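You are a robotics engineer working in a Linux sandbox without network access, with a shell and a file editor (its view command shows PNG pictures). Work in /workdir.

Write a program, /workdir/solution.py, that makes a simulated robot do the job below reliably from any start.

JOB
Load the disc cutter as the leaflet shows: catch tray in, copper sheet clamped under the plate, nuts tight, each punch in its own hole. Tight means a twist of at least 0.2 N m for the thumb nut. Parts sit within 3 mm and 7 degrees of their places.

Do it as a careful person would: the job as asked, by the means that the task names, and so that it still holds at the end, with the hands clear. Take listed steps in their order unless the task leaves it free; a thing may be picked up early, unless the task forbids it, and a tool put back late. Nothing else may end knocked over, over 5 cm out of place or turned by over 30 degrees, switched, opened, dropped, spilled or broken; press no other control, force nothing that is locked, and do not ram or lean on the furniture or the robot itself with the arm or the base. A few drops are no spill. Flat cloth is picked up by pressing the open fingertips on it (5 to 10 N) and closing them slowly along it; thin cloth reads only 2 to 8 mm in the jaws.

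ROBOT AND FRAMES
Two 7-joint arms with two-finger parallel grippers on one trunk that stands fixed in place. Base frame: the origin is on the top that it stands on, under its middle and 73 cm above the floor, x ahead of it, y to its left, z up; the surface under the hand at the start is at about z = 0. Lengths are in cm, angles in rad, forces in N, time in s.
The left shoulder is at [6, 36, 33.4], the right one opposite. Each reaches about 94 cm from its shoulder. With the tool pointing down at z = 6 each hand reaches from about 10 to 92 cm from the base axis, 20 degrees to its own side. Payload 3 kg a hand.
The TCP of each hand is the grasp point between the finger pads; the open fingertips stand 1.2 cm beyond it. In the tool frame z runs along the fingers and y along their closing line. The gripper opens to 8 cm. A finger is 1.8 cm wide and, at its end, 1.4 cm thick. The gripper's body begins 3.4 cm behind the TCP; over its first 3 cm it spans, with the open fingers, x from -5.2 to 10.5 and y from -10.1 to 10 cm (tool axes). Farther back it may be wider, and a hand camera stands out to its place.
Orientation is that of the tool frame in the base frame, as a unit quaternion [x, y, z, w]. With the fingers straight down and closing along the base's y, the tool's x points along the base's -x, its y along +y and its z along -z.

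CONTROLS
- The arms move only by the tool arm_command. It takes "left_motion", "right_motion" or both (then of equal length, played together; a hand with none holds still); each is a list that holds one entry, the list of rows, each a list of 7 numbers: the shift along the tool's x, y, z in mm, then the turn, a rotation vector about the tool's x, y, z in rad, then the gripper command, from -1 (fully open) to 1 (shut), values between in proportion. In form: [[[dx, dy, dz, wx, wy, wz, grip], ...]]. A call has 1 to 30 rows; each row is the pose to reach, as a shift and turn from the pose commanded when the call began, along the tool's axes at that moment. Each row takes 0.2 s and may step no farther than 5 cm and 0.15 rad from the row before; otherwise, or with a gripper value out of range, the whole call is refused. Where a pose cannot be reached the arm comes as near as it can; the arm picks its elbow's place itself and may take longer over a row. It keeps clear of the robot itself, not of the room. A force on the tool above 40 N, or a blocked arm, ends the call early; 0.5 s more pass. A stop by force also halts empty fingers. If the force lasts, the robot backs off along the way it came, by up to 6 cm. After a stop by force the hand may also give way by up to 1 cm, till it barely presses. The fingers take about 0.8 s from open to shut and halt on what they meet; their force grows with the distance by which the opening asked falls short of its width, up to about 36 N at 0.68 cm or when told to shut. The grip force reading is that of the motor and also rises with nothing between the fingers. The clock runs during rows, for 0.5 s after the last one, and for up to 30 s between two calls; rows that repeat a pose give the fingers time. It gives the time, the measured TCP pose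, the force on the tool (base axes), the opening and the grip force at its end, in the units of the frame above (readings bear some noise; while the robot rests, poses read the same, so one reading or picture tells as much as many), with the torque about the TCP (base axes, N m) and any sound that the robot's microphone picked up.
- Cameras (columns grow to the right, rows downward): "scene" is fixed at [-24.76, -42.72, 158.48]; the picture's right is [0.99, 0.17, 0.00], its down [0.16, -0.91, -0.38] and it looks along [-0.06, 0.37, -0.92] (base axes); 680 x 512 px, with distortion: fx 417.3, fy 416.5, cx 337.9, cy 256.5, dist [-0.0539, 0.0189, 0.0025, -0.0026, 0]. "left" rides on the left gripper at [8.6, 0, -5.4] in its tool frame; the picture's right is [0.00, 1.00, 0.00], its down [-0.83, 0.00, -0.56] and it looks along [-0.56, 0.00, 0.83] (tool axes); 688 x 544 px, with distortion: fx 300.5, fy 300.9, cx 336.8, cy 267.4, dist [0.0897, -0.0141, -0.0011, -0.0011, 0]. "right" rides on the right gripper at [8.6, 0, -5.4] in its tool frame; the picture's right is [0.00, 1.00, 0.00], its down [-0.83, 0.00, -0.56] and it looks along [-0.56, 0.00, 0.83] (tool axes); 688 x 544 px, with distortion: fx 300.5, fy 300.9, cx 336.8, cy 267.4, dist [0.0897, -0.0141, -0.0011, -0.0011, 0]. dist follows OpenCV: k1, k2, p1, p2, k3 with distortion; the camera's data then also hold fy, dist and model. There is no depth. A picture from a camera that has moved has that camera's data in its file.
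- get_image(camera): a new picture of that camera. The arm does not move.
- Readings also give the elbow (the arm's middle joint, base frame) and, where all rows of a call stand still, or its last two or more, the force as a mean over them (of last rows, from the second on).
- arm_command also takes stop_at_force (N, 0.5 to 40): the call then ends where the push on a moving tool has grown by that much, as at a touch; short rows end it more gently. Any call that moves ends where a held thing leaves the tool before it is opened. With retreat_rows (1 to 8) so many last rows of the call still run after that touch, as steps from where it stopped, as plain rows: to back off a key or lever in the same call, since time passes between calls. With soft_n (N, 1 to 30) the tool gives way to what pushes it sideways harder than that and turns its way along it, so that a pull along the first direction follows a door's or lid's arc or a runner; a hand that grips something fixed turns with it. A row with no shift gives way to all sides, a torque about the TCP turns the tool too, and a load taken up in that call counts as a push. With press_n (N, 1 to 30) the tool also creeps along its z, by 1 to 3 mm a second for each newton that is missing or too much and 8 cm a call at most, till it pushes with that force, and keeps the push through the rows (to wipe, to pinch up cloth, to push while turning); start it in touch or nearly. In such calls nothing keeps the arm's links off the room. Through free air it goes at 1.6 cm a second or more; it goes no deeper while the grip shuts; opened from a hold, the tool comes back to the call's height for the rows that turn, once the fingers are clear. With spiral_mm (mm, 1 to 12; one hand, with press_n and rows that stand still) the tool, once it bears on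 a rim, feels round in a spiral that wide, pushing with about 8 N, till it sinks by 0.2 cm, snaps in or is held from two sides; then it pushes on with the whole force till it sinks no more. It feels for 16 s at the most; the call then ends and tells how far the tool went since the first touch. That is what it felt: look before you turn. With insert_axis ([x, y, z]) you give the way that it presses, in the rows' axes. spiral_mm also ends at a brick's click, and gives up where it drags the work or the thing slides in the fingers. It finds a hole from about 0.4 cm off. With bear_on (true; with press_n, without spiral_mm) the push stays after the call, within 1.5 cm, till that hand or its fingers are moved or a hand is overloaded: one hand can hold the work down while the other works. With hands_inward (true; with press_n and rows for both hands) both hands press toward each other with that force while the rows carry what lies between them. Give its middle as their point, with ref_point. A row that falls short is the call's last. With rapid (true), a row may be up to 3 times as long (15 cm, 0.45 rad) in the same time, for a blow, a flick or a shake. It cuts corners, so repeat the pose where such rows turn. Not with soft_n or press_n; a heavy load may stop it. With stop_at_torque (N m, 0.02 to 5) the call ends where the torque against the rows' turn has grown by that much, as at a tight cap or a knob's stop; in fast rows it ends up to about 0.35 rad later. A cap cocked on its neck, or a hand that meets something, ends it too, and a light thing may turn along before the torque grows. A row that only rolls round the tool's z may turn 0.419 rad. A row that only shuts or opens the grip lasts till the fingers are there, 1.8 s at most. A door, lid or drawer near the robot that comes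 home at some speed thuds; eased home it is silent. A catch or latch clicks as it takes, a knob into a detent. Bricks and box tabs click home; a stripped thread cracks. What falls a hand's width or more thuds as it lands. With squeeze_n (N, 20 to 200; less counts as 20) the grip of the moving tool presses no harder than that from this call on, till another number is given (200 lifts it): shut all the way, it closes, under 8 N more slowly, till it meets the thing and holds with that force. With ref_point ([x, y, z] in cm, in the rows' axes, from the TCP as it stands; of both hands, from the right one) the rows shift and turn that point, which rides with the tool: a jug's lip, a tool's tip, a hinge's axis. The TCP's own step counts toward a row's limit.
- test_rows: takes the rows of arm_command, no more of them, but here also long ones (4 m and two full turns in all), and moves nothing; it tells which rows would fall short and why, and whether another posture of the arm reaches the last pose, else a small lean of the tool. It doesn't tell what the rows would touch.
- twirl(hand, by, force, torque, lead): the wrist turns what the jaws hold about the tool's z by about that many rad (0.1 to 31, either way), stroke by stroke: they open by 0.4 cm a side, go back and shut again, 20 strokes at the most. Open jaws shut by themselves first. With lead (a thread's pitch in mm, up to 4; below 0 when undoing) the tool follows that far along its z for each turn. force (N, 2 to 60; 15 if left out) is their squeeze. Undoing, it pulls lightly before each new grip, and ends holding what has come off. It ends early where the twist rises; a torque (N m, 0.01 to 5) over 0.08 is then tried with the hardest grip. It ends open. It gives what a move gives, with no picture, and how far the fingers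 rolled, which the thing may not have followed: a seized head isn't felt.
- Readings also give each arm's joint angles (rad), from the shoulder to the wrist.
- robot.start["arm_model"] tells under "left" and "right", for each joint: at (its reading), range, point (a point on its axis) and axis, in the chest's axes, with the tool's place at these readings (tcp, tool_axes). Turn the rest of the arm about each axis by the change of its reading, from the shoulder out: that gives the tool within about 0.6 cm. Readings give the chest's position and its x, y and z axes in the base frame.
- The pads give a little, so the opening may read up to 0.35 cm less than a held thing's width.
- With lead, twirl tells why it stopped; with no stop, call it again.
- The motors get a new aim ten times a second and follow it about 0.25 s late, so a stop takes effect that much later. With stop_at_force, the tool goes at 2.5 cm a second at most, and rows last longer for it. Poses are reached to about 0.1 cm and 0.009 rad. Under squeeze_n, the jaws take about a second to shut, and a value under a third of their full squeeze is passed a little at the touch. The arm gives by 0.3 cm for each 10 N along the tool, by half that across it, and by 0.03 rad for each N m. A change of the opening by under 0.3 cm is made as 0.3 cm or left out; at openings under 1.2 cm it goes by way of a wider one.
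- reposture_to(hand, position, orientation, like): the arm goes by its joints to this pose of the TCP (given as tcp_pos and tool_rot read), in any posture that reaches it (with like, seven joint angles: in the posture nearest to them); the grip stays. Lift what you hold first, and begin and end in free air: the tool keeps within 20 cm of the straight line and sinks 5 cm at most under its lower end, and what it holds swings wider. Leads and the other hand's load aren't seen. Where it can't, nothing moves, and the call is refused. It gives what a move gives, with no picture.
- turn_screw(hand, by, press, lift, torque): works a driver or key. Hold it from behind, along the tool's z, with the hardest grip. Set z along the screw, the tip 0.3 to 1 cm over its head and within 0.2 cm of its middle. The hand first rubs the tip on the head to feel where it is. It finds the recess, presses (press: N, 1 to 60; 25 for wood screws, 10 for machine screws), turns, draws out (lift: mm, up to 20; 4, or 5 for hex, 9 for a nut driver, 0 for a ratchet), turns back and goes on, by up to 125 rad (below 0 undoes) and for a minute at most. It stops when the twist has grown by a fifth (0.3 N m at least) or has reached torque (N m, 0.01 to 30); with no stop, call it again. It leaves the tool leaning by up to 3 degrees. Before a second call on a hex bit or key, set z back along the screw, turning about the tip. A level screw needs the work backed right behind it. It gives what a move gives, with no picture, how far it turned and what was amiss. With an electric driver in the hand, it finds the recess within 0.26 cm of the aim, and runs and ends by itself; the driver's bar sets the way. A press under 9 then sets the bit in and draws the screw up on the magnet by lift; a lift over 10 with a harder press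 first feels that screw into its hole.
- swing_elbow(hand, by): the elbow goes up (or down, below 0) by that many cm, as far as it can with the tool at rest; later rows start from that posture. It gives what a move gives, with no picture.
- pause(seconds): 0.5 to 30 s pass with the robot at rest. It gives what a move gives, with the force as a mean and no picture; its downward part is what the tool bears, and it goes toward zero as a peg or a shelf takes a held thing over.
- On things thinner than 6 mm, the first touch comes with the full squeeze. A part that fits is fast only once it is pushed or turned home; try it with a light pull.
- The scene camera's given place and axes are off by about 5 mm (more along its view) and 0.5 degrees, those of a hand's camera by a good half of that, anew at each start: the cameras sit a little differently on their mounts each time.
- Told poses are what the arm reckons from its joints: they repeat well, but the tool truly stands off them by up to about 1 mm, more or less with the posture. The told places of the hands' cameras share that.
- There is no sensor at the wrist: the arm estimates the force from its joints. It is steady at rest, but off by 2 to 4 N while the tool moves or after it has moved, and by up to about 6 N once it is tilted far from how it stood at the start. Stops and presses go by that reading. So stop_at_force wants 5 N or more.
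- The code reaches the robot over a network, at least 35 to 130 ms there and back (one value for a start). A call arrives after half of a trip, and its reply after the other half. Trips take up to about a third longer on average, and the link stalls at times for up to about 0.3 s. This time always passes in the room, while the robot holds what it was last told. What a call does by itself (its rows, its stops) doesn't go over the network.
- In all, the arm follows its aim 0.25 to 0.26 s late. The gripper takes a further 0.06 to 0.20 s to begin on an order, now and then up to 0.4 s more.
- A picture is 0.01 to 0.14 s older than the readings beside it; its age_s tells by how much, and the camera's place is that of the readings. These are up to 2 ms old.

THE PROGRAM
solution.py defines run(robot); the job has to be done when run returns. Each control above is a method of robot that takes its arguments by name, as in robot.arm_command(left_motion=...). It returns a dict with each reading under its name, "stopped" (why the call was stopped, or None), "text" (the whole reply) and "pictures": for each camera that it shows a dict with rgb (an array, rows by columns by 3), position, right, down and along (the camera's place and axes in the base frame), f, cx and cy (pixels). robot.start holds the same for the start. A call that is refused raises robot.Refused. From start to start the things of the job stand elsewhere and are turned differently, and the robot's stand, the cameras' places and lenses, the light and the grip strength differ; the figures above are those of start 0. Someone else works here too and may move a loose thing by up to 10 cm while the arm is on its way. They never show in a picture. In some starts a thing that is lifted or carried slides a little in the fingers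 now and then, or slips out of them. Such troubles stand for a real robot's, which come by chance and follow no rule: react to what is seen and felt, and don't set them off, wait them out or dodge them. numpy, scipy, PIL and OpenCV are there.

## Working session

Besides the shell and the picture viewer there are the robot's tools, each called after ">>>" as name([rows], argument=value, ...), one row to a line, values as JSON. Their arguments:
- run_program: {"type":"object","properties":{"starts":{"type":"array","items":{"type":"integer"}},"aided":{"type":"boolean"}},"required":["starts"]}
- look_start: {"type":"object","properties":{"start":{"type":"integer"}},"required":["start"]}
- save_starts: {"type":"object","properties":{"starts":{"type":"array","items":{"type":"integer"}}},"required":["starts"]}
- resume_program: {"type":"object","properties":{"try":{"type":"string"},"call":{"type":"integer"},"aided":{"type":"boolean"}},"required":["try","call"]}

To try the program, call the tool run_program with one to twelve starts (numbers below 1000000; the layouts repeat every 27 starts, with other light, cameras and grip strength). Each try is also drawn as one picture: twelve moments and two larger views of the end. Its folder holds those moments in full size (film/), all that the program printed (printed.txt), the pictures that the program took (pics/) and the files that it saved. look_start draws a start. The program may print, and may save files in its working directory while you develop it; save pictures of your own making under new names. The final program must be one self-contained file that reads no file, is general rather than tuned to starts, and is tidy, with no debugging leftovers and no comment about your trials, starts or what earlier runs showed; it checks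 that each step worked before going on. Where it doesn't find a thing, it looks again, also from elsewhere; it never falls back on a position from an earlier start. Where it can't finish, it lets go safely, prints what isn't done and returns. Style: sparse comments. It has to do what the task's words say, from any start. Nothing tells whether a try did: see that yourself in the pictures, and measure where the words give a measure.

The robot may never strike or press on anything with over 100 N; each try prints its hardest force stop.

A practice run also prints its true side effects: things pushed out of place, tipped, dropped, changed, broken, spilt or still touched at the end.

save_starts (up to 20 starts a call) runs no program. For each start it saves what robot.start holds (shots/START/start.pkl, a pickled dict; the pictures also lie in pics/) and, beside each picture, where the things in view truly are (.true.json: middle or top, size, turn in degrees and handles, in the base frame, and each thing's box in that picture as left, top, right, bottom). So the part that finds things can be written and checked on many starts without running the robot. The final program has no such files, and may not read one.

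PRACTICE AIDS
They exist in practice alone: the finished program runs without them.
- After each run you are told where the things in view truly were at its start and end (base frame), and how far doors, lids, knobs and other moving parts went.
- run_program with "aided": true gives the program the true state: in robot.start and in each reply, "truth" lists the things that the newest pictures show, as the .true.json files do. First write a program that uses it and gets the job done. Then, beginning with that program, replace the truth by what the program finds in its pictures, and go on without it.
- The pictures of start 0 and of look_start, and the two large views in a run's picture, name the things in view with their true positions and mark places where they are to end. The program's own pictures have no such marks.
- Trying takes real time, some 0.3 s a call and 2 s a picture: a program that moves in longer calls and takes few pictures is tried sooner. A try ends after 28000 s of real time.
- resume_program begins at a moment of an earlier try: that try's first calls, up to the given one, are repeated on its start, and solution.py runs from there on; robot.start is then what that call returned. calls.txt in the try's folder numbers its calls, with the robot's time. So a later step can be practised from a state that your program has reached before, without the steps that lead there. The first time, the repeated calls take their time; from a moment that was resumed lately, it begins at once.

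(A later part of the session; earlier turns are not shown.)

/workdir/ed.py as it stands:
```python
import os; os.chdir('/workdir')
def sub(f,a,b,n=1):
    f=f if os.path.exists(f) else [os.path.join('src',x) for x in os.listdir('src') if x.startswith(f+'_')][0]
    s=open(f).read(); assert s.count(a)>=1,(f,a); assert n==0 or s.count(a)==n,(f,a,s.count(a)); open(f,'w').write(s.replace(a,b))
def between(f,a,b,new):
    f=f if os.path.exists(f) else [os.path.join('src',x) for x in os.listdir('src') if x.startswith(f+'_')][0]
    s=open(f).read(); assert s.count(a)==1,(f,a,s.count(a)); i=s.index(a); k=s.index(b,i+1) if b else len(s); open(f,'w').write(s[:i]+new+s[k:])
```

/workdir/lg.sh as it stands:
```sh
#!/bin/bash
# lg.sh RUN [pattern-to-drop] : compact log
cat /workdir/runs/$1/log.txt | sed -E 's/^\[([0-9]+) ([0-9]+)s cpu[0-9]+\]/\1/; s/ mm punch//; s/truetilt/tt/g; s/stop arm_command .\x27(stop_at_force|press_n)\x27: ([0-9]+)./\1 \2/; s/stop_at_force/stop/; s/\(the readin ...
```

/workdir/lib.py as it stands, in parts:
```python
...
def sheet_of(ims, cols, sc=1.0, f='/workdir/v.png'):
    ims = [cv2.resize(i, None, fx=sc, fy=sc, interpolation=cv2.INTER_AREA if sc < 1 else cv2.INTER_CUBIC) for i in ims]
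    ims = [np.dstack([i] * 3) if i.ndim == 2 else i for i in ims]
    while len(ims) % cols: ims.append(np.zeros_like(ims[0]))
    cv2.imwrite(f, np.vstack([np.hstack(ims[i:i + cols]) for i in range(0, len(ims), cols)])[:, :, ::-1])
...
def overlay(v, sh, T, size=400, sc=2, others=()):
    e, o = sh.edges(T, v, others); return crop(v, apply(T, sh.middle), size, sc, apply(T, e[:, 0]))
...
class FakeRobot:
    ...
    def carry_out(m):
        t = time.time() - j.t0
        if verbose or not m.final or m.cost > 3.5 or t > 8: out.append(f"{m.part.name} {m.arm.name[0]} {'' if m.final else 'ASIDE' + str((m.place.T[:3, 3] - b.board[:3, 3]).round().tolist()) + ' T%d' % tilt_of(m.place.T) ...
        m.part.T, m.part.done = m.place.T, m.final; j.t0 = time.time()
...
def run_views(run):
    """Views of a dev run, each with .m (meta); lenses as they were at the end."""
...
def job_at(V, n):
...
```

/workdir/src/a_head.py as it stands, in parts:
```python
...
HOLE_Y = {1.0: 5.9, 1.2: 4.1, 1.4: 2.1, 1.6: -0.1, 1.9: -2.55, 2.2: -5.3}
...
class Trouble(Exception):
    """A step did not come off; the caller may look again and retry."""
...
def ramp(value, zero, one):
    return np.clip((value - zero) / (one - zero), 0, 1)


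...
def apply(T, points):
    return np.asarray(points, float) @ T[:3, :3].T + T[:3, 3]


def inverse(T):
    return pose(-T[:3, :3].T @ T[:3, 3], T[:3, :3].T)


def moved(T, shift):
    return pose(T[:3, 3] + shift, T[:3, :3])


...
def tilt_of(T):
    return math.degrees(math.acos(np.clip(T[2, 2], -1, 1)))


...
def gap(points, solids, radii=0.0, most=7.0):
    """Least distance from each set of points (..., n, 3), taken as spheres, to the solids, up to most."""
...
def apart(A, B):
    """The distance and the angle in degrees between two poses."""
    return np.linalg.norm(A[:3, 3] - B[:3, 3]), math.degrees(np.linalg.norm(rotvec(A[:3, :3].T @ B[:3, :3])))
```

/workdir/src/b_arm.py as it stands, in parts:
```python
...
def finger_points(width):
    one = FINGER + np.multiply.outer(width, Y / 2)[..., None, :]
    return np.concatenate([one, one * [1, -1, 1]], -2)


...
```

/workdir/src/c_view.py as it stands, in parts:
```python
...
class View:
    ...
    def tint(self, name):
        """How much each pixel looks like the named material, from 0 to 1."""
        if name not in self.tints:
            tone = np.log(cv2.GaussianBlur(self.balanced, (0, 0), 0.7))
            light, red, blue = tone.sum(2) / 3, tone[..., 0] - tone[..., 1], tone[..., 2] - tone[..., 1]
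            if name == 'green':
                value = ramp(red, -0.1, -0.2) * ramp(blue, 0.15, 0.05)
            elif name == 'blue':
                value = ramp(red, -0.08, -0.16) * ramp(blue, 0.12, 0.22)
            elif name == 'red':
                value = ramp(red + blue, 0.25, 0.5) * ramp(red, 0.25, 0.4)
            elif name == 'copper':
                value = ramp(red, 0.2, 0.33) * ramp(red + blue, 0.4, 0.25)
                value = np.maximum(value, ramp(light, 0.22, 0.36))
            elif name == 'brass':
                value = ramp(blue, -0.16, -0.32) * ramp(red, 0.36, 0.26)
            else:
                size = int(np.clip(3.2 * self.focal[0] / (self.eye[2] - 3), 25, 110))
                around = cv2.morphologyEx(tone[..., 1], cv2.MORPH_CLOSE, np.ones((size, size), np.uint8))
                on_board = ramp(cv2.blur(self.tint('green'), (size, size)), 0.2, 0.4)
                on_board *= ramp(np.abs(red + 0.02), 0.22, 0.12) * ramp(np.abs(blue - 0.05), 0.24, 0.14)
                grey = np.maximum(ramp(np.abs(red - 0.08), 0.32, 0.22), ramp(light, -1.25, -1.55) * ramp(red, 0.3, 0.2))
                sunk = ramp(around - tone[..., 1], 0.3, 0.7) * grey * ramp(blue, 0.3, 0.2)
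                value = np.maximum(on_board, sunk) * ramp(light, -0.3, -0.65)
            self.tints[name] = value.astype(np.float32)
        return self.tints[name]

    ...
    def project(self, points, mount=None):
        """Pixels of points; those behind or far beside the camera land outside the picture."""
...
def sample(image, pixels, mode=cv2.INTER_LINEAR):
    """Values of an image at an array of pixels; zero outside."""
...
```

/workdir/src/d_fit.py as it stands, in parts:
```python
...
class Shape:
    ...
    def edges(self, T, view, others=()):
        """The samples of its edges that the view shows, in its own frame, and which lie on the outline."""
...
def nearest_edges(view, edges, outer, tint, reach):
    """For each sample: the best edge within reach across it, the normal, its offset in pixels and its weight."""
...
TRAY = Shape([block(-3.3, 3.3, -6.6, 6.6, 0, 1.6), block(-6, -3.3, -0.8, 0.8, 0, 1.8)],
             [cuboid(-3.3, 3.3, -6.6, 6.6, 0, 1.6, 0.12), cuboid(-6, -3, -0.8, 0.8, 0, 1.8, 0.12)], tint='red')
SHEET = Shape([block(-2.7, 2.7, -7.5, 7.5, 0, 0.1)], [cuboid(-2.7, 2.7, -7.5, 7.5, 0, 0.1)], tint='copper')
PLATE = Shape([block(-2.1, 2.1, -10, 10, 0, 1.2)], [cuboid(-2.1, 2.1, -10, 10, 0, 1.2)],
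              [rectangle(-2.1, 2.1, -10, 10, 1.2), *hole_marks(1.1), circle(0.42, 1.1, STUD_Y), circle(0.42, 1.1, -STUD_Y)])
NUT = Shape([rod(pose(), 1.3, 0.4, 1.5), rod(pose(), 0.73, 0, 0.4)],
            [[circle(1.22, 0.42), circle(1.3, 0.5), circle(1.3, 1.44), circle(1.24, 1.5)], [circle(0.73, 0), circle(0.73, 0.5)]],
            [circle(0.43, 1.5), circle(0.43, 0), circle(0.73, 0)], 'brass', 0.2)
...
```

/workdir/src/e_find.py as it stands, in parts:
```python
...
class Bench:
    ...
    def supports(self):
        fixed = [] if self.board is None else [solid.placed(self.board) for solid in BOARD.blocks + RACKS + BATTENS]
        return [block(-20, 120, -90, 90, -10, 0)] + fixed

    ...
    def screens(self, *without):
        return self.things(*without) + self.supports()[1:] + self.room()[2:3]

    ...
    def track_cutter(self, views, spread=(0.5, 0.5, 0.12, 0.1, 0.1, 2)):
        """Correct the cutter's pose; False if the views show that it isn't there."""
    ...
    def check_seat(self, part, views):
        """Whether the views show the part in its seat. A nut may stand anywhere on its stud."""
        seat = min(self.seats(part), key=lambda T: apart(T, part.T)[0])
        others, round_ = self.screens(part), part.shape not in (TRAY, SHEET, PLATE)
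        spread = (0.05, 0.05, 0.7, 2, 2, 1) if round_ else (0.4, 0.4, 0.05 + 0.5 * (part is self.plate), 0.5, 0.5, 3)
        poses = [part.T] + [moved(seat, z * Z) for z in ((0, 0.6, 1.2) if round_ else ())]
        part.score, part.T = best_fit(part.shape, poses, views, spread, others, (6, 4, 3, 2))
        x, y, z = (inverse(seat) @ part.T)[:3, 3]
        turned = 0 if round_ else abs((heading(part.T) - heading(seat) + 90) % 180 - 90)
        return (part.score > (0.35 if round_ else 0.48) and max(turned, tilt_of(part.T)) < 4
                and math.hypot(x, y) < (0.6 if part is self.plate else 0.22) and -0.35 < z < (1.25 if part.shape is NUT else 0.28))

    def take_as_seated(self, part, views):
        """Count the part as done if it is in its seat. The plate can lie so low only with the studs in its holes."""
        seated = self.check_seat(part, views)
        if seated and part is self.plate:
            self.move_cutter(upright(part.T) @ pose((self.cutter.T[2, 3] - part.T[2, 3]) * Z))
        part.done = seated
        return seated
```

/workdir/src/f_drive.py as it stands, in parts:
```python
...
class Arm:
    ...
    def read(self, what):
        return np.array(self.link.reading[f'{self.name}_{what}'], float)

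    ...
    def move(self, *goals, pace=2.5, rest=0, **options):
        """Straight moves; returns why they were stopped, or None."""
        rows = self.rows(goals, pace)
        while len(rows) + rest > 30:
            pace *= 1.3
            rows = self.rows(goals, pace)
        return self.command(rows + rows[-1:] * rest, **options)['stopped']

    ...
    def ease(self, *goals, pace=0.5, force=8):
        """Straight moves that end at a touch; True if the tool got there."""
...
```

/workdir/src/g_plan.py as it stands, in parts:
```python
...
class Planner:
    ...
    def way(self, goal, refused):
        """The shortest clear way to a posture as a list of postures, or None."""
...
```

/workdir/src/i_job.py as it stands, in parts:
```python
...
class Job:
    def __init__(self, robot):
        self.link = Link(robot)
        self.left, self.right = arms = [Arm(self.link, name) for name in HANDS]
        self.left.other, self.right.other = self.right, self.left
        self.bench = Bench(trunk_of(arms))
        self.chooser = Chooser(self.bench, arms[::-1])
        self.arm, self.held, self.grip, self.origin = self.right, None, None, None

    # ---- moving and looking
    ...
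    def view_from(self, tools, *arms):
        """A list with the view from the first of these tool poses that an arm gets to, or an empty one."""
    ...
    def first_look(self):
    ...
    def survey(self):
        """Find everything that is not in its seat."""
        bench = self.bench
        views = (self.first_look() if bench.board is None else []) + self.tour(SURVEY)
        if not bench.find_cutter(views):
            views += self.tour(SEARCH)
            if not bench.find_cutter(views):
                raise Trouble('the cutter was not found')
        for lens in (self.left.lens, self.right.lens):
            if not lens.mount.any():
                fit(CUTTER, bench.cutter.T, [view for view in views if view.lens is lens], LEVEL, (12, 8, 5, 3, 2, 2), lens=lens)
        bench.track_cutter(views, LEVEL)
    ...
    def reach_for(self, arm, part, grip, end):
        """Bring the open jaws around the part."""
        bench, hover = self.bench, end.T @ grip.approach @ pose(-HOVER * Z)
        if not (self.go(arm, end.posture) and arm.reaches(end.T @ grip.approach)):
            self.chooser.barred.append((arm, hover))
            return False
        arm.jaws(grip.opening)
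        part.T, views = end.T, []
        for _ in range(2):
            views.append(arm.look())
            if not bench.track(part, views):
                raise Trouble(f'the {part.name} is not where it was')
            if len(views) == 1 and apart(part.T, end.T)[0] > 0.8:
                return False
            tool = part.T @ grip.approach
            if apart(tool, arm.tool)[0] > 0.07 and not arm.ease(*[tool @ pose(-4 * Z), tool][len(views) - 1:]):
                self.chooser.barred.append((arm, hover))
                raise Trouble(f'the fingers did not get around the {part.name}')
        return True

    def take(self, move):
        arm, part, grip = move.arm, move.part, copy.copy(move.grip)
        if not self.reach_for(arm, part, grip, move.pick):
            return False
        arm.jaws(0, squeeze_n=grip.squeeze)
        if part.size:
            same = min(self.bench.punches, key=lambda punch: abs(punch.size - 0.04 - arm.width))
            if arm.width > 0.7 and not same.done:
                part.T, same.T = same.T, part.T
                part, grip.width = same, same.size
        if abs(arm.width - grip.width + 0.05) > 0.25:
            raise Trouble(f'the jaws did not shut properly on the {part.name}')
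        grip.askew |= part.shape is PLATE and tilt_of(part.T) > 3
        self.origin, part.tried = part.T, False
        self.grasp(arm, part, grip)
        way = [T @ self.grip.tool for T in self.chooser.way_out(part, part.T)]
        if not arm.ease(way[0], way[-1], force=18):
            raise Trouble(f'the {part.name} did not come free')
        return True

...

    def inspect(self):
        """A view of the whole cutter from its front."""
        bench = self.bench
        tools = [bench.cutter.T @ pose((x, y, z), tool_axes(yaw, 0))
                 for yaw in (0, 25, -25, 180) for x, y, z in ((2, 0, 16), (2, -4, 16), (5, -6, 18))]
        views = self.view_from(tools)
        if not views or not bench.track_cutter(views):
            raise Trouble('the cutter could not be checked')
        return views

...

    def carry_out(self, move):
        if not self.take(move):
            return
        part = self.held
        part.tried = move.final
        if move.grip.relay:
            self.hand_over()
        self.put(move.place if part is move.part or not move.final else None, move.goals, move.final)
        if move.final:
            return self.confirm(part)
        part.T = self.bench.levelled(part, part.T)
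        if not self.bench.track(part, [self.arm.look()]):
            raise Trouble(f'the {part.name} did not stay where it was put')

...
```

```bash
cd /workdir && ./lg.sh 025_start11 | grep -v "^[0-9]*     " | grep -A9 "MOVE sheet" | cut -c1-175;  ./lg.sh 025_start11 | grep -v "^[0-9]*     " | grep -A11 "MOVE plate.*final" | tail -10; for r in 025_start0 025_start5 025_start10; do ./lg.sh $r | grep "seat.*\(sheet\|tray\|plate\)"; done; python3 - <<'EOF'
exec(open('lib.py').read())
for r in ('024_start7','024_start13','024_start1','025_start0','025_start5','025_start10','025_start11'):
    V=run_views(r); print(r,{h:np.r_[l.mount[:3],np.degrees(l.mount[3:])].round(2).tolist() for h,l in V.lenses.items()})
EOF
```

```text
83 MOVE sheet right final cost 0.0+1.1+1.2 pick yaw 90 lean 0  place yaw 90 lean -0 grip [0.0,0.0,0.32]
89   track sheet at[-4.5,20.0,2.3] tilt 0 s0.95 ERR[0.1,-0.05,0.03] tt 0 dyaw -0.1
92   track sheet at[-4.5,20.0,2.3] tilt 0 s0.94 ERR[0.1,-0.03,0.03] tt 0 dyaw -0.1
97   sight sheet at[-4.5,20.0,9.2] tilt 0 s0.94 ERR[0.14,-0.08,0.06] tt 0 dyaw 0.1 change [-0.02,-0.0,0.08] -0.1 w 5.35 | cutter 
101   sight sheet at[-0.1,-0.3,12.2] tilt 0 s0.94 ERR[0.13,-0.03,-0.04] tt 0 dyaw 0.0 change [0.0,0.02,-0.03] -0.1 w 5.35 | cutter [-0.04,-0.21,-0.04] tt 0 dyaw 0.2
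104   sight sheet at[-0.1,-0.1,8.7] tilt 0 s0.94 ERR[0.06,-0.08,0.1] tt 0 dyaw 0.1 change [0.04,-0.02,-0.06] 0.2 w 5.35 | cutter [-0.04,-0.21,-0.04] tt 0 dyaw 0.2
106   lower True short [0.0,-0.06,0.08] F [1.4,-1.5,4.5]
113   seat True sheet at[-0.1,-0.1,5.2] tilt 1 s0.96 ERR[0.06,-0.11,-0.0] tt 0 dyaw 0.1 rel [-0.13,-0.16,5.15]
113   -> DONE sheet at[-0.1,-0.1,5.2] tilt 1 s0.96 ERR[0.06,-0.11,-0.0] tt 0 dyaw 0.1
113 MOVE plate left aside[10.5,-0.0,1.7] cost 3.5+2.7+3.0 pick yaw -91 lean -1 ASKEW place yaw -90 lean 0 grip [-0.4,0.0,1.44]
--
262 MOVE sheet left final cost 0.0+1.2+1.2 pick yaw -90 lean 0  place yaw -90 lean 0 grip [0.0,0.0,0.32]
268   track sheet at[-0.1,-0.2,5.3] tilt 0 s0.95 ERR[-0.02,-0.13,0.02] tt 0 dyaw 0.2
271   track sheet at[-0.1,-0.2,5.2] tilt 0 s0.93 ERR[-0.02,-0.15,-0.03] tt 0 dyaw 0.2
276   sight sheet at[-0.2,-0.2,12.2] tilt 0 s0.93 ERR[-0.01,-0.26,0.03] tt 0 dyaw 0.3 change [-0.02,-0.04,0.01] 0.2 w 5.35 | cutter 
280   sight sheet at[-0.0,0.0,12.2] tilt 0 s0.93 ERR[-0.01,-0.27,0.05] tt 0 dyaw 0.3 change [-0.01,0.01,0.02] -0.0 w 5.35 | cutter [0.01,-0.11,-0.05] tt 0 dyaw 0.3
283   sight sheet at[0.0,0.1,8.8] tilt 0 s0.93 ERR[0.02,-0.25,0.02] tt 0 dyaw 0.3 change [0.04,-0.03,-0.04] -0.2 w 5.35 | cutter [0.01,-0.11,-0.05] tt 0 dyaw 0.3
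285   lower True short [-0.0,0.03,0.02] F [-1.0,-1.3,2.1]
292   seat True sheet at[0.0,-0.0,5.3] tilt 0 s0.97 ERR[0.01,-0.23,0.0] tt 0 dyaw 0.4 rel [0.04,0.09,5.15]
292   -> DONE sheet at[0.0,-0.0,5.3] tilt 0 s0.97 ERR[0.01,-0.23,0.0] tt 0 dyaw 0.4
292 MOVE plate left final cost 0.1+0.0+2.5 pick yaw -90 lean 0  place yaw -90 lean 0 grip [0.0,0.0,1.45]
301   track plate at[10.4,-0.1,2.3] tilt 0 s0.90 ERR[-0.08,-0.19,-0.03] tt 0 dyaw 0.2
305   sight plate at[10.3,-0.1,9.3] tilt 0 s0.90 ERR[0.01,-0.29,-0.04] tt 0 dyaw 0.2 change [-0.05,-0.05,0.01] -0.1 w 4.2 | cutter 
309   sight plate at[-0.1,-0.1,12.8] tilt 0 s0.90 ERR[-0.08,-0.31,-0.02] tt 0 dyaw 0.2 change [0.03,0.0,0.01] 0.1 w 4.2 | cutter [-0.02,-0.22,-0.04] tt 0 dyaw 0.1
312   sight plate at[-0.1,-0.0,9.3] tilt 0 s0.90 ERR[-0.05,-0.26,-0.04] tt 0 dyaw 0.2 change [0.04,-0.0,0.01] -0.0 w 4.2 | cutter [-0.02,-0.22,-0.04] tt 0 dyaw 0.1
314   stop 7 | row 24 (left hand): touch | tcp [0.06,-0.18,6.77] F [-1.5,-1.9,-4.1] w 4.2 ['head pan,tilt: [0.367,1.124]']
315   stop 7 | row 4 (left hand): touch | tcp [0.05,-0.18,6.77] F [-1.4,-1.6,-4.6] w 4.2 ['head pan,tilt: [0.367,1.124]']
315   lower True short [0.02,-0.01,-0.01] F [-1.4,-1.6,-4.6]
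322   seat True plate at[-0.0,-0.2,5.9] tilt 0 s0.89 ERR[-0.0,-0.29,0.01] tt 0 dyaw 0.2 rel [0.03,-0.05,5.22]
322   seat True sheet at[-0.0,-0.0,5.2] tilt 0 s0.98 ERR[-0.01,-0.22,-0.03] tt 0 dyaw 0.4 rel [-0.0,0.17,5.14]
322   -> DONE plate at[-0.0,-0.2,5.9] tilt 0 s0.89 ERR[-0.0,-0.29,0.01] tt 0 dyaw 0.2
152   seat True tray at[-1.4,0.0,2.3] tilt 0 s0.84 ERR[0.08,0.06,-0.01] tt 0 dyaw -0.1 rel [-0.04,0.01,1.33]
181   seat True sheet at[0.0,-0.0,5.3] tilt 0 s0.96 ERR[0.07,0.08,-0.03] tt 0 dyaw 0.3 rel [0.02,-0.05,5.15]
218   seat True plate at[0.0,0.0,5.9] tilt 0 s0.87 ERR[0.1,0.03,-0.01] tt 0 dyaw 0.1 rel [0.02,0.0,5.23]
218   seat True sheet at[0.0,-0.0,5.3] tilt 0 s0.85 ERR[0.09,0.1,-0.05] tt 0 dyaw 0.3 rel [-0.01,-0.03,5.15]
88   seat True tray at[-1.3,-0.0,2.3] tilt 0 s0.66 ERR[0.08,0.07,0.07] tt 0 dyaw -0.0 rel [0.1,-0.01,1.36]
116   seat True sheet at[0.1,-0.0,5.2] tilt 1 s0.87 ERR[0.02,0.09,-0.01] tt 0 dyaw 0.1 rel [0.1,0.01,5.14]
146   seat True plate at[0.0,-0.1,5.9] tilt 0 s0.89 ERR[0.05,0.05,0.02] tt 0 dyaw 0.1 rel [0.02,-0.04,5.23]
146   seat True sheet at[0.1,-0.0,5.2] tilt 1 s0.60 ERR[0.04,0.11,-0.01] tt 0 dyaw 0.2 rel [0.09,0.06,5.14]
83   seat True tray at[-1.4,-0.1,2.2] tilt 0 s0.81 ERR[-0.0,0.02,-0.04] tt 0 dyaw -0.1 rel [-0.09,-0.03,1.3]
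110   seat True sheet at[0.0,-0.0,5.2] tilt 1 s0.85 ERR[-0.06,0.04,-0.04] tt 0 dyaw -0.1 rel [0.04,-0.01,5.15]
137   seat True plate at[-0.0,-0.0,5.9] tilt 0 s0.89 ERR[-0.1,0.08,-0.02] tt 0 dyaw 0.1 rel [0.01,-0.02,5.22]
137   seat True sheet at[0.0,-0.0,5.3] tilt 1 s0.59 ERR[-0.06,0.08,-0.03] tt 0 dyaw -0.0 rel [0.04,-0.0,5.16]
024_start7 {'left': [0.14, 0.1, 0.14, 0.01, 0.23, -0.0], 'right': [-0.38, 0.07, 0.12, -0.11, 0.4, -0.19]}
024_start13 {'left': [-0.05, -0.14, 0.46, -0.12, -0.15, -0.48], 'right': [-0.09, 0.15, 0.12, 0.03, -0.04, -0.29]}
024_start1 {'left': [0.34, -0.07, -0.13, 0.03, -0.12, 0.17], 'right': [-0.1, -0.11, 0.13, -0.04, 0.09, -0.23]}
025_start0 {'left': [-0.28, -0.14, 0.41, -0.2, -0.2, 0.15], 'right': [-0.02, 0.34, 0.08, -0.06, -0.13, 0.02]}
025_start5 {'left': [0.16, -0.2, 0.48, -0.06, -0.11, 0.34], 'right': [-0.17, 0.13, -0.35, 0.17, 0.15, -0.34]}
025_start10 {'left': [0.11, -0.25, -0.69, -0.05, -0.1, -0.16], 'right': [-0.01, 0.19, -0.1, 0.41, -0.32, 0.18]}
025_start11 {'left': [0.17, 0.07, 0.31, 0.28, 0.07, -0.21], 'right': [-0.05, 0.4, -0.43, -0.14, 0.1, 0.16]}
```

```bash
cd /workdir && cat > t.py <<'EOF'
exec(open('lib.py').read())
ims=[]
for r,n in (('025_start5',146),('025_start10',137),('024_start7',176),('024_start1',247)):
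    V=run_views(r); j=job_at(V,n); b=j.bench; v=V[n]
    b.track_cutter([v]); b.take_as_seated(b.plate,[v]); ok=b.check_seat(b.sheet,[v]); others=b.screens(b.sheet)
    e,o=SHEET.edges(b.sheet.T,v,others); px,nr,off,w=nearest_edges(v,apply(b.sheet.T,e),o,'copper',2)
    print(r,ok,round(b.sheet.score,2),len(e),off.round(1)[::4],w.round(1)[::4])
    ims.append(overlay(v,SHEET,b.sheet.T,1200,3.5,others)[520:820])
sheet_of(ims,1)
EOF
python3 t.py
```

```text
025_start5 True 0.6 126 [ 0.1  0.2 -0.  -0.3  0.   0.1  0.1 -0.3  0.3  0.5  0.1 -0.1 -0.3  0.4
  0.  -0.2  0.1 -0.4  0.1  0.1  0.2  0.1 -0.   0.2  0.1  0.2  0.2  0.4
  0.9  0.4 -0.4 -0.2] [1.  0.4 0.4 0.4 0.4 0.4 0.4 0.4 0.4 0.4 0.4 0.4 0.4 0.4 0.4 0.4 1.  1.
 1.  0.5 0.4 0.4 0.4 0.4 0.7 1.  1.  1.  1.  1.  1.  1. ]
025_start10 True 0.59 126 [ 0.3 -0.3 -0.2 -0.  -0.1 -0.2  0.1  0.4  0.3  0.3  0.3  0.6  0.2  0.2
 -0.  -0.1  0.3 -0.1  0.1  0.2  0.3  0.3 -0.2  0.  -0.3  0.3  0.1 -0.
  0.3  0.1  0.2 -0.4] [0.7 0.4 0.4 0.4 0.4 0.4 0.4 0.4 0.4 0.4 0.4 0.4 0.4 0.4 0.4 0.4 1.  1.
 1.  1.  1.  1.  1.  0.6 0.4 0.5 0.5 0.8 0.4 0.4 0.7 1. ]
024_start7 True 0.72 126 [-0.  -0.1 -0.  -0.1  0.   0.   0.1  0.1  0.1  0.1  0.1  0.2  0.1  0.2
  0.1  0.3 -0.1 -0.4  0.1  0.3  0.2  0.3 -0.   0.   0.1  0.1  0.  -0.
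 -0.3  0.2 -0.  -0.3] [1.  0.4 0.4 0.4 0.4 0.4 0.4 0.4 0.4 0.4 0.4 0.4 0.4 0.4 0.4 0.4 1.  1.
 1.  1.  1.  1.  1.  1.  1.  1.  1.  1.  1.  1.  1.  1. ]
024_start1 False 0.37 126 [ 1.6  0.2 -0.1 -0.1 -0.3  0.3 -0.2 -0.1  0.1  0.   0.  -0.   0.  -0.
  0.1  0.5  0.6  0.4  0.1  0.3 -0.3  0.2  0.   0.   0.  -0.2 -0.3 -0.1
  0.   0.4  0.1  0.3] [0.  0.4 0.4 0.4 0.4 0.3 0.3 0.3 0.3 0.3 0.3 0.3 0.3 0.3 0.3 0.4 0.  0.4
 0.4 0.4 0.4 0.4 0.4 0.4 0.4 0.4 0.4 0.4 0.4 0.4 0.4 0.4]
```

View /workdir/v.png

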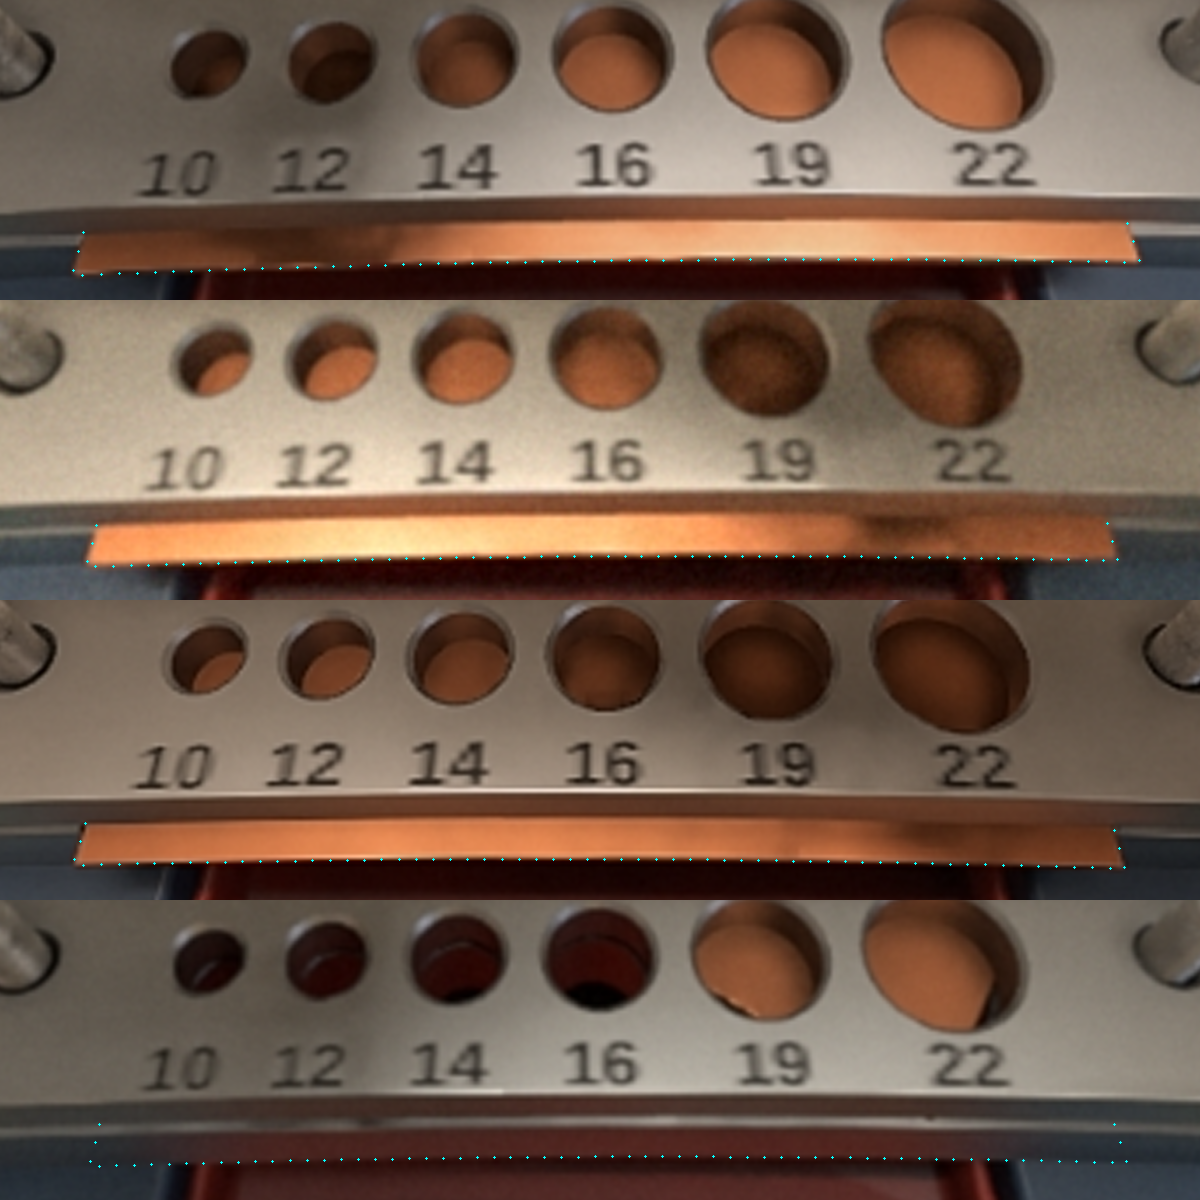

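```bash
cd /workdir && cat > t.py <<'EOF'
exec(open('lib.py').read())
np.set_printoptions(linewidth=200,suppress=True)
for r,n in (('025_start5',146),('025_start10',137),('024_start13',144),('024_start1',247)):
    V=run_views(r); j=job_at(V,n); b=j.bench; v=V[n]
    tone=np.log(cv2.GaussianBlur(v.balanced,(0,0),0.7)); light,red,blue=tone.sum(2)/3,tone[...,0]-tone[...,1],tone[...,2]-tone[...,1]
    P=v.project(apply(b.cutter.T,np.c_[np.full(12,-2.5),np.linspace(-7,7,12),np.full(12,5.2)]))
    print(r,v.lens.white.round())
    for im in (light,red,blue,v.tint('copper')): print('  ',sample(im,P).round(2))
    P=v.project(apply(b.cutter.T,[(0,y,6.2) for y in HOLE_Y.values()])); print('  holes',sample(v.tint('copper'),P).round(2))
EOF
python3 t.py
```

```text
025_start5 [198. 179. 155.]
   [-0.28 -0.12 -0.07  0.02 -0.03 -0.04 -0.11 -0.35 -1.14 -1.34 -0.95 -0.93]
   [0.33 0.22 0.19 0.11 0.14 0.21 0.24 0.37 0.47 0.47 0.43 0.41]
   [-0.22 -0.18 -0.14 -0.11 -0.12 -0.15 -0.18 -0.25 -0.3  -0.36 -0.26 -0.28]
   [0.97 0.18 0.   0.   0.   0.07 0.34 1.   1.   1.   1.   1.  ]
  holes [1. 1. 1. 1. 1. 1.]
025_start10 [190. 166. 133.]
   [-0.59 -0.63 -0.84 -0.43 -0.07  0.07  0.13  0.22  0.27  0.2   0.09 -0.02]
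   [ 0.42  0.42  0.41  0.41  0.35  0.19  0.12  0.02 -0.03  0.05  0.18  0.31]
   [-0.24 -0.27 -0.3  -0.27 -0.26 -0.25 -0.18 -0.13 -0.09 -0.14 -0.22 -0.27]
   [1.   1.   1.   1.   1.   0.   0.   0.03 0.38 0.   0.   0.86]
  holes [1. 1. 1. 1. 1. 1.]
024_start13 [175. 156. 135.]
   [-0.99 -1.02 -0.72 -0.31 -0.05  0.05  0.08  0.15  0.19  0.09 -0.   -0.12]
   [0.42 0.44 0.4  0.39 0.36 0.32 0.29 0.21 0.17 0.29 0.35 0.37]
   [-0.33 -0.32 -0.29 -0.26 -0.26 -0.26 -0.24 -0.21 -0.19 -0.24 -0.26 -0.27]
   [1.   1.   1.   1.   1.   0.93 0.69 0.1  0.   0.68 1.   1.  ]
  holes [1. 1. 1. 1. 1. 1.]
024_start1 [140. 127. 108.]
   [-0.95 -0.91 -0.95 -0.95 -0.97 -0.93 -0.95 -0.99 -1.01 -0.99 -0.95 -1.  ]
   [-0.18  0.27  0.59  0.63  0.66  0.62  0.6   0.56  0.58  0.55  0.28 -0.13]
   [ 0.27  0.17  0.01 -0.01  0.01  0.    0.02  0.01  0.03  0.04  0.14  0.22]
   [0. 0. 0. 0. 0. 0. 0. 0. 0. 0. 0. 0.]
  holes [0. 0. 0. 0. 1. 1.]
```

```bash
cd /workdir && cat tf.sh tfind.py | head -40; python3 - <<'EOF'
from ed import *
sub('c','''                value = ramp(red, 0.2, 0.33) * ramp(red + blue, 0.4, 0.25)
                value = np.maximum(value, ramp(light, 0.22, 0.36))
''','''                glare = np.maximum(ramp(light, 0.22, 0.36), ramp(light, -0.3, -0.15) * ramp(red - blue + light / 2, 0.16, 0.26))
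                value = np.maximum(ramp(red, 0.2, 0.33) * ramp(red + blue, 0.4, 0.25), glare)
''')
sub('e','''        return (part.score > (0.35 if round_ else 0.48) and max(turned, tilt_of(part.T)) < 4
                and math.hypot(x, y) < (0.6 if part is self.plate else 0.22) and -0.35 < z < (1.25 if part.shape is NUT else 0.28))
''','''        allowed = 0.6 if part is self.plate else 0.19 if part is self.sheet and not part.done else 0.25
        return (part.score > (0.35 if round_ else 0.48) and max(turned, tilt_of(part.T)) < 4 and math.hypot(x, y) < allowed
                and -0.35 < z < (1.25 if part.shape is NUT else 0.28))
''')
sub('i','''            tool = part.T @ grip.approach
            if apart''','''            tool = part.T @ grip.approach
            tool = moved(tool, max(0.15 - gap(apply(tool, finger_points(grip.opening)), bench.supports()), 0) * Z)
            if apart''')
sub('i','''        if not arm.ease(way[0], way[-1], force=18):
            raise''','''        if not arm.ease(way[0], way[-1], force=18) and apart(arm.tool, way[-1])[0] > 2:
            raise''')
sub('i','''    def inspect(self):
        """A view of the whole cutter from its front."""''','''    def inspect(self, *arms):
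        """A view of the whole cutter from its front."""''')
sub('i','''        views = self.view_from(tools)
        if not views or not bench.track_cutter(views):
            raise Trouble('the cutter could not be checked')
''','''        views = self.view_from(tools, *arms)
        if not views or not bench.track_cutter(views):
            raise Trouble('the cutter could not be checked')
        self.inspector = self.arm
''')
sub('i','''    def carry_out(self, move):
        if not self.take(move):
''','''    def carry_out(self, move):
        if move.final and move.part.shape in (TRAY, SHEET, PLATE) and self.inspector is not move.arm:
            # These parts hide the cutter while they are held, and each arm reckons places a little differently.
            place = inverse(self.bench.cutter.T) @ move.place.T
            self.inspect(move.arm, move.arm.other)
            move.place.T = self.bench.cutter.T @ place
        if not self.take(move):
''')
sub('i','''        self.arm, self.held, self.grip, self.origin = self.right, None, None, None
''','''        self.arm, self.held, self.grip, self.origin, self.inspector = self.right, None, None, None, None
''')
sub('i','''        bench = self.bench
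        views = (self.first_look()''','''        bench, self.inspector = self.bench, None
        views = (self.first_look()''')
EOF
cat > t.py <<'EOF'
exec(open('lib.py').read())
for r,n in (('025_start5',146),('025_start10',137),('024_start13',144),('024_start7',176),('024_start1',247)):
    V=run_views(r); j=job_at(V,n); b=j.bench; v=V[n]
    b.track_cutter([v]); b.take_as_seated(b.plate,[v]); ok=b.check_seat(b.sheet,[v]); print(r,ok,round(b.sheet.score,2))
EOF
python3 t.py; ./lg.sh 025_start5 | grep -A60 "MOVE nut" | grep -v "track\|^[0-9]*     " | head -48 | cut -c1-150
```

```text
export OMP_NUM_THREADS=1 OPENBLAS_NUM_THREADS=1
python3 tfind.py 5 1 0 10 7 26 > o1.txt 2>&1 & python3 tfind.py 21 11 4 25 29 44 > o2.txt 2>&1; wait; cat o1.txt o2.txt
exec(open('lib.py').read())
for s in map(int,sys.argv[1:]):
    vs,tr=data(s); C=cutter_of(tr); t0=time.time()
    b=Bench(trunk_solids()); b.find_board(vs[:1]); t1=time.time()
    if b.board is None: print(s,'no board'); continue
    e0=(b.board[:3,3]-C[:3,3]).round(2),round(heading(b.board),1)
    vs=[v for v in vs if v.tag in('survey','die')]
    b.find_fixtures(vs)
    for h in HANDS:
        hv=[v for v in vs if v.hand==h]
        if hv: fit(CUTTER,b.cutter.T,hv,LEVEL,(12,8,5,3,2,2),lens=hv[0].lens)
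    b.find_fixtures(vs); t2=time.time()
    lf=get(tr,'leaflet')[0]; L=pose(np.array(lf['centre'])*[1,1,0],turn(Z,lf['yaw']+90))@pose((-9.65,0,0))
    b.find_parts(vs); t3=time.time()
    print(s,np.diff([t0,t1,t2,t3]).round(1),b.debug)
    0 and print(s,'board',e0,'cutter',(b.cutter.T[:3,3]-C[:3,3]).round(2),'leaf',(b.leaflet[:3,3]-L[:3,3]).round(2),round(heading(b.leaflet)-heading(L),1),'cloth',[( (c.T[:3,3]-C[:3,3]).round(),c.half.round()) for c in b.cloth],np.diff([t0,t1,t2,t3]).round(1))
    print('    ',compare(b,tr),'scores',[round(float(getattr(p,'score',0)),2) for p in b.parts])
025_start5 True 0.69
025_start10 True 0.7
024_start13 True 0.96
024_start7 True 0.72
024_start1 False 0.37
146 MOVE nut right final cost 0.8+3.6+0.2 pick yaw 91 lean 0  place yaw 105 lean 0 grip [0.0,0.0,1.7]
160   sight nut at[2.7,13.4,8.7] tilt 0 s0.75 ERR[-0.06,0.04,-0.02] tt 0 change [0.01,0.02,0.02] 0.4 w 2.5 | cutter 
164   sight nut at[0.0,-8.7,15.0] tilt 0 s0.75 ERR[-0.05,0.05,0.03] tt 0 change [-0.02,-0.0,0.0] -0.1 w 2.5 | cutter [-0.04,0.04,-0.07] tt 0 dyaw 0.1
167   sight nut at[-0.0,-8.7,9.4] tilt 0 s0.75 ERR[0.0,0.03,0.03] tt 0 change [-0.01,-0.0,0.01] 0.0 w 2.5 | cutter [-0.02,0.06,-0.07] tt 0 dyaw 0.1
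169   stop 7 | row 13 (right hand): touch | tcp [-0.06,-8.65,8.98] F [1.0,1.4,0.1] w 2.5
170   stop 7 | row 4 (right hand): touch | tcp [-0.06,-8.65,8.98] F [1.2,1.7,0.6] w 2.5
170   lower True short [-0.04,0.03,0.04] F [1.2,1.7,0.6]
177   seat True nut at[-0.0,-8.6,8.0] tilt 0 s0.90 ERR[-0.01,0.1,0.04] tt 0 rel [-0.05,-8.51,7.18]
177   -> DONE nut at[-0.0,-8.6,8.0] tilt 0 s0.90 ERR[-0.01,0.1,0.04] tt 0
177 MOVE nut left final cost 3.5+1.3+0.7 pick yaw -178 lean -20  place yaw -150 lean 70 grip [0.39,0.0,1.14]
191   sight nut at[15.4,26.0,8.3] tilt 90 s0.69 ERR[-0.1,-0.01,-0.04] tt 90 change [-0.01,-0.05,0.02] 0.4 w 2.52 | cutter 
196   sight nut at[0.1,8.6,15.0] tilt 2 s0.69 ERR[0.1,0.16,-0.06] tt 0 change [0.05,-0.01,0.11] 1.2 w 2.52 | cutter [0.02,0.01,-0.04] tt 0 dyaw 0.2
199   sight nut at[-0.1,8.5,9.4] tilt 0 s0.69 ERR[0.18,0.16,-0.02] tt 2 change [0.01,-0.03,-0.0] 0.2 w 2.52 | cutter [0.02,0.01,-0.04] tt 0 dyaw 0.2
201   stop 7 | row 8 (left hand): touch | tcp [-0.48,8.08,9.24] F [0.1,-0.7,1.2] w 2.52
202   stop 7 | row 3 (left hand): touch | tcp [-0.48,8.08,9.24] F [-1.2,-1.9,1.2] w 2.52
203   press_n 10 | row 3 (left hand): it sank and bears again,or is held from two sides | tcp [-0.39,8.26,8.39] F [-0.2,-0.6,2.7] w 2.52 ['the left to
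203   lower True short [0.08,0.11,-0.06] F [-0.2,-0.6,2.7]
210   seat True nut at[-0.0,8.6,7.9] tilt 1 s0.91 ERR[0.04,0.11,-0.05] tt 0 rel [0.05,8.7,7.07]
210   -> DONE nut at[-0.0,8.6,7.9] tilt 1 s0.91 ERR[0.04,0.11,-0.05] tt 0
215   seat True nut at[-0.1,8.5,8.0] tilt 0 s0.89 ERR[-0.06,0.03,0.04] tt 0 rel [-0.0,8.6,7.19]
217   stop twirl {'torque': 0.08} |  | tcp [-0.06,8.47,8.38] F [1.7,0.1,-0.5] w 3.92 ['fingers rolled: 18.151','strokes: 7']
218   stop twirl {'torque': 0.08} |  | tcp [-0.05,8.48,8.04] F [1.9,-0.3,-0.6] w 3.9 ['fingers rolled: 15.708','strokes: 6']
219   stop twirl {'torque': 0.08} | the twist at the wrist rose to the torque asked for | tcp [-0.04,8.48,8.0] F [0.5,1.0,-0.4] w 3.9 ['fingers rolled
220   stop twirl {'torque': 0.3} |  | tcp [-0.13,8.5,8.03] F [1.0,1.6,0.1] w 3.94 ['fingers rolled: -3.002','strokes: 3']
224   seat True nut at[-0.1,8.6,7.3] tilt 1 s0.83 ERR[-0.02,0.07,0.05] tt 0 rel [-0.01,8.63,6.46]
228   seat True nut at[-0.1,-8.6,7.8] tilt 0 s0.86 ERR[-0.04,0.12,-0.1] tt 0 rel [-0.03,-8.51,7.07]
230   stop twirl {'torque': 0.3} |  | tcp [-0.03,-8.72,8.28] F [1.6,1.0,0.1] w 3.92 ['fingers rolled: 19.024','strokes: 7']
231   stop twirl {'torque': 0.3} |  | tcp [-0.02,-8.71,7.99] F [2.8,1.6,-0.3] w 3.9 ['fingers rolled: 15.708','strokes: 6']
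233   stop twirl {'torque': 0.3} |  | tcp [-0.05,-8.75,8.24] F [1.9,1.4,0.2] w 3.94 ['fingers rolled: 12.252','strokes: 6']
234   stop twirl {'torque': 0.3} |  | tcp [-0.04,-8.74,8.17] F [0.9,1.4,-0.1] w 4.0 ['fingers rolled: 13.963','strokes: 5']
237   seat True nut at[-0.0,-8.7,7.1] tilt 1 s0.80 ERR[0.02,0.0,-0.13] tt 0 rel [-0.04,-8.59,6.37]
240   seat True nut at[-0.0,8.5,7.3] tilt 1 s0.93 ERR[0.01,0.06,0.07] tt 0 rel [-0.0,8.62,6.5]
242   stop twirl {'torque': 0.3} |  | tcp [-0.06,8.47,8.12] F [1.4,0.8,-0.8] w 3.92 ['fingers rolled: 13.456','strokes: 7']
243   stop twirl {'torque': 0.3} |  | tcp [-0.04,8.51,7.99] F [1.8,1.3,0.6] w 3.92 ['fingers rolled: 15.708','strokes: 7']
248   seat True nut at[-0.0,8.5,7.2] tilt 2 s0.77 ERR[-0.0,0.04,-0.07] tt 0 rel [-0.07,8.62,6.36]
248 MOVE 10 left final cost 0.0+0.0+0.7 pick yaw -60 lean 0  place yaw -90 lean 0 grip [0.0,0.0,4.3]
262   sight 10 at[10.1,19.9,10.6] tilt 1 s0.92 ERR[0.01,0.05,0.04] tt 0 change [-0.02,0.07,-0.01] -0.2 w 1.0 | cutter 
265   sight 10 at[0.0,5.8,14.9] tilt 0 s0.92 ERR[0.07,0.08,-0.05] tt 0 change [0.01,-0.01,0.0] 0.1 w 1.0 | cutter [0.1,0.02,-0.14] tt 0 dyaw -0.3
268   sight 10 at[0.1,5.8,9.6] tilt 0 s0.92 ERR[0.01,0.08,-0.09] tt 0 change [-0.0,-0.04,-0.01] 0.2 w 1.0 | cutter [0.07,0.08,-0.08] tt 0 dyaw -0.3
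270   stop 7 | row 17 (left hand): touch | tcp [0.03,5.86,9.52] F [1.3,0.2,1.8] w 1.0
271   stop 7 | row 2 (left hand): touch | tcp [0.02,5.87,9.51] F [1.9,-2.2,0.3] w 1.0
271   lower True short [-0.01,-0.04,0.03] F [1.9,-2.2,0.3]
277   seat True 10 at[0.0,5.9,7.8] tilt 1 s0.72 ERR[0.08,0.09,-0.05] tt 0 rel [-0.01,5.92,5.15]
277   -> DONE 10 at[0.0,5.9,7.8] tilt 1 s0.72 ERR[0.08,0.09,-0.05] tt 0
277 MOVE 12 right final cost 0.0+0.0+0.9 pick yaw 90 lean -0  place yaw 90 lean -0 grip [0.0,0.0,4.3]
290   sight 12 at[9.9,-15.3,10.5] tilt 0 s0.73 ERR[-0.07,0.17,-0.01] tt 0 change [-0.01,0.02,-0.0] -0.2 w 1.2 | cutter 
294   sight 12 at[0.1,4.1,14.9] tilt 1 s0.73 ERR[-0.05,0.1,0.01] tt 0 change [0.0,-0.01,0.03] -0.4 w 1.2 | cutter [0.06,0.06,-0.03] tt 0 dyaw -0.1
297   sight 12 at[0.0,4.0,9.7] tilt 0 s0.73 ERR[-0.04,0.15,-0.04] tt 0 change [0.01,0.01,-0.01] 0.6 w 1.2 | cutter [0.02,0.04,0.0] tt 0 dyaw -0.1
```

```bash
cd /workdir && for r in 024_start13 024_start7 024_start1 025_start0 025_start10 025_start11; do echo $r; W=300 ./lg.sh $r | grep "twirl" | sed -E "s/stop twirl//; s/\{'torque': ([0-9.]+)\}/\1/; s/the twist at the wrist rose to the torque asked for/ROSE/; s/F \[[^]]*\] w [0-9.]+//; s/'head pan[^']*',?//; s/fingers rolled://; s/tcp \[[^,]*,([^,]*),([^]]*)\]/y\1 z\2/" | cut -c1-90; done; grep -h "twirl" runs/02[01]*/log.txt | head -3 | cut -c1-400
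```

```text
024_start13
208    0.08 |  | y8.56 z8.59  [' 15.708','strokes: 6']
209    0.08 |  | y8.51 z8.26  [' 15.708','strokes: 6']
210    0.08 | ROSE | y8.51 z8.05  [' 6.353','strokes: 5']
211    0.3 |  | y8.54 z8.1  [' -3.002','strokes: 2']
220    0.3 |  | y-8.71 z8.31  [' 19.024','strokes: 7']
221    0.3 |  | y-8.68 z7.98  [' 15.708','strokes: 6']
223    0.3 | ROSE | y-8.66 z8.18  [' 3.997','strokes: 4']
232    0.3 | ROSE | y8.51 z8.39  [' 2.356','strokes: 3']
024_start7
243    0.08 |  | y8.62 z8.44  [' 15.708','strokes: 6']
244    0.08 |  | y8.61 z8.06  [' 15.708','strokes: 6']
245    0.08 | ROSE | y8.55 z7.87  [' 6.388','strokes: 7']
246    0.3 |  | y8.61 z7.95  [' -3.002','strokes: 2']
256    0.3 |  | y-8.57 z8.49  [' 19.024','strokes: 7']
257    0.3 |  | y-8.6 z8.19  [' 15.708','strokes: 6']
258    0.3 | ROSE | y-8.64 z8.14  [' 4.154','strokes: 4']
268    0.3 | ROSE | y8.55 z8.24  [' 4.276','strokes: 5']
024_start1
318    0.08 |  | y8.54 z8.56  
319    0.08 |  | y8.63 z8.29  
320    0.08 | ROSE | y8.55 z7.95  
321    0.3 |  | y8.61 z8.02  
331    0.3 |  | y-8.68 z8.5  
332    0.3 |  | y-8.6 z8.08  
334    0.3 | ROSE | y-8.7 z8.42  
344    0.3 | ROSE | y8.55 z8.28  
025_start0
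280    0.08 |  | y-8.62 z8.43  
281    0.08 |  | y-8.63 z8.12  
282    0.08 | ROSE | y-8.61 z7.98  
283    0.3 |  | y-8.63 z8.06  
292    0.3 |  | y8.59 z8.46  
293    0.3 |  | y8.57 z8.02  
295    0.3 | ROSE | y8.59 z8.3  
304    0.3 | ROSE | y-8.62 z8.17  
025_start10
212    0.08 |  | y8.53 z8.51  [' 15.882','strokes: 6']
213    0.08 |  | y8.52 z8.21  [' 15.708','strokes: 6']
214    0.08 | ROSE | y8.56 z8.13  [' 5.725','strokes: 4']
215    0.3 |  | y8.54 z8.19  [' -3.002','strokes: 2']
225    0.3 |  | y-8.66 z8.48  [' 18.151','strokes: 7']
226    0.3 |  | y-8.62 z8.11  [' 15.708','strokes: 6']
227    0.3 | ROSE | y-8.67 z7.96  [' 5.061','strokes: 4']
237    0.3 | ROSE | y8.51 z8.25  [' 2.356','strokes: 3']
025_start11
394    0.08 |  | y8.74 z8.56  [' 15.533','strokes: 6']
395    0.08 |  | y8.67 z8.12  [' 15.708','strokes: 6']
397    0.08 | ROSE | y8.64 z8.31  [' 6.37','strokes: 7']
398    0.3 |  | y8.73 z8.36  [' -3.002','strokes: 2']
408    0.3 |  | y-8.54 z8.39  [' 19.024','strokes: 7']
409    0.3 |  | y-8.53 z8.04  [' 15.708','strokes: 6']
411    0.3 | ROSE | y-8.51 z8.24  [' 3.211','strokes: 4']
421    0.3 | ROSE | y8.69 z8.33  [' 3.019','strokes: 3']
[7 438s cpu1]   stop twirl {'torque': 0.08} |  | tcp [0.01, 8.62, 8.54] F [-0.6, 0.9, -1.6] w 3.92 ['fingers rolled: 15.708', 'strokes: 6']
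[10 508s cpu1]   stop twirl {'torque': 0.08} |  | tcp [0.02, 8.62, 8.13] F [-1.4, -0.3, -1.5] w 3.92 ['fingers rolled: 15.708', 'strokes: 6']
[13 556s cpu1]   stop twirl {'torque': 0.08} | the twist at the wrist rose to the torque asked for | tcp [0.1, 8.62, 7.94] F [0.9, -0.3, -1.3] w 3.92 ['fingers rolled: 5.742', 'strokes: 6']
```

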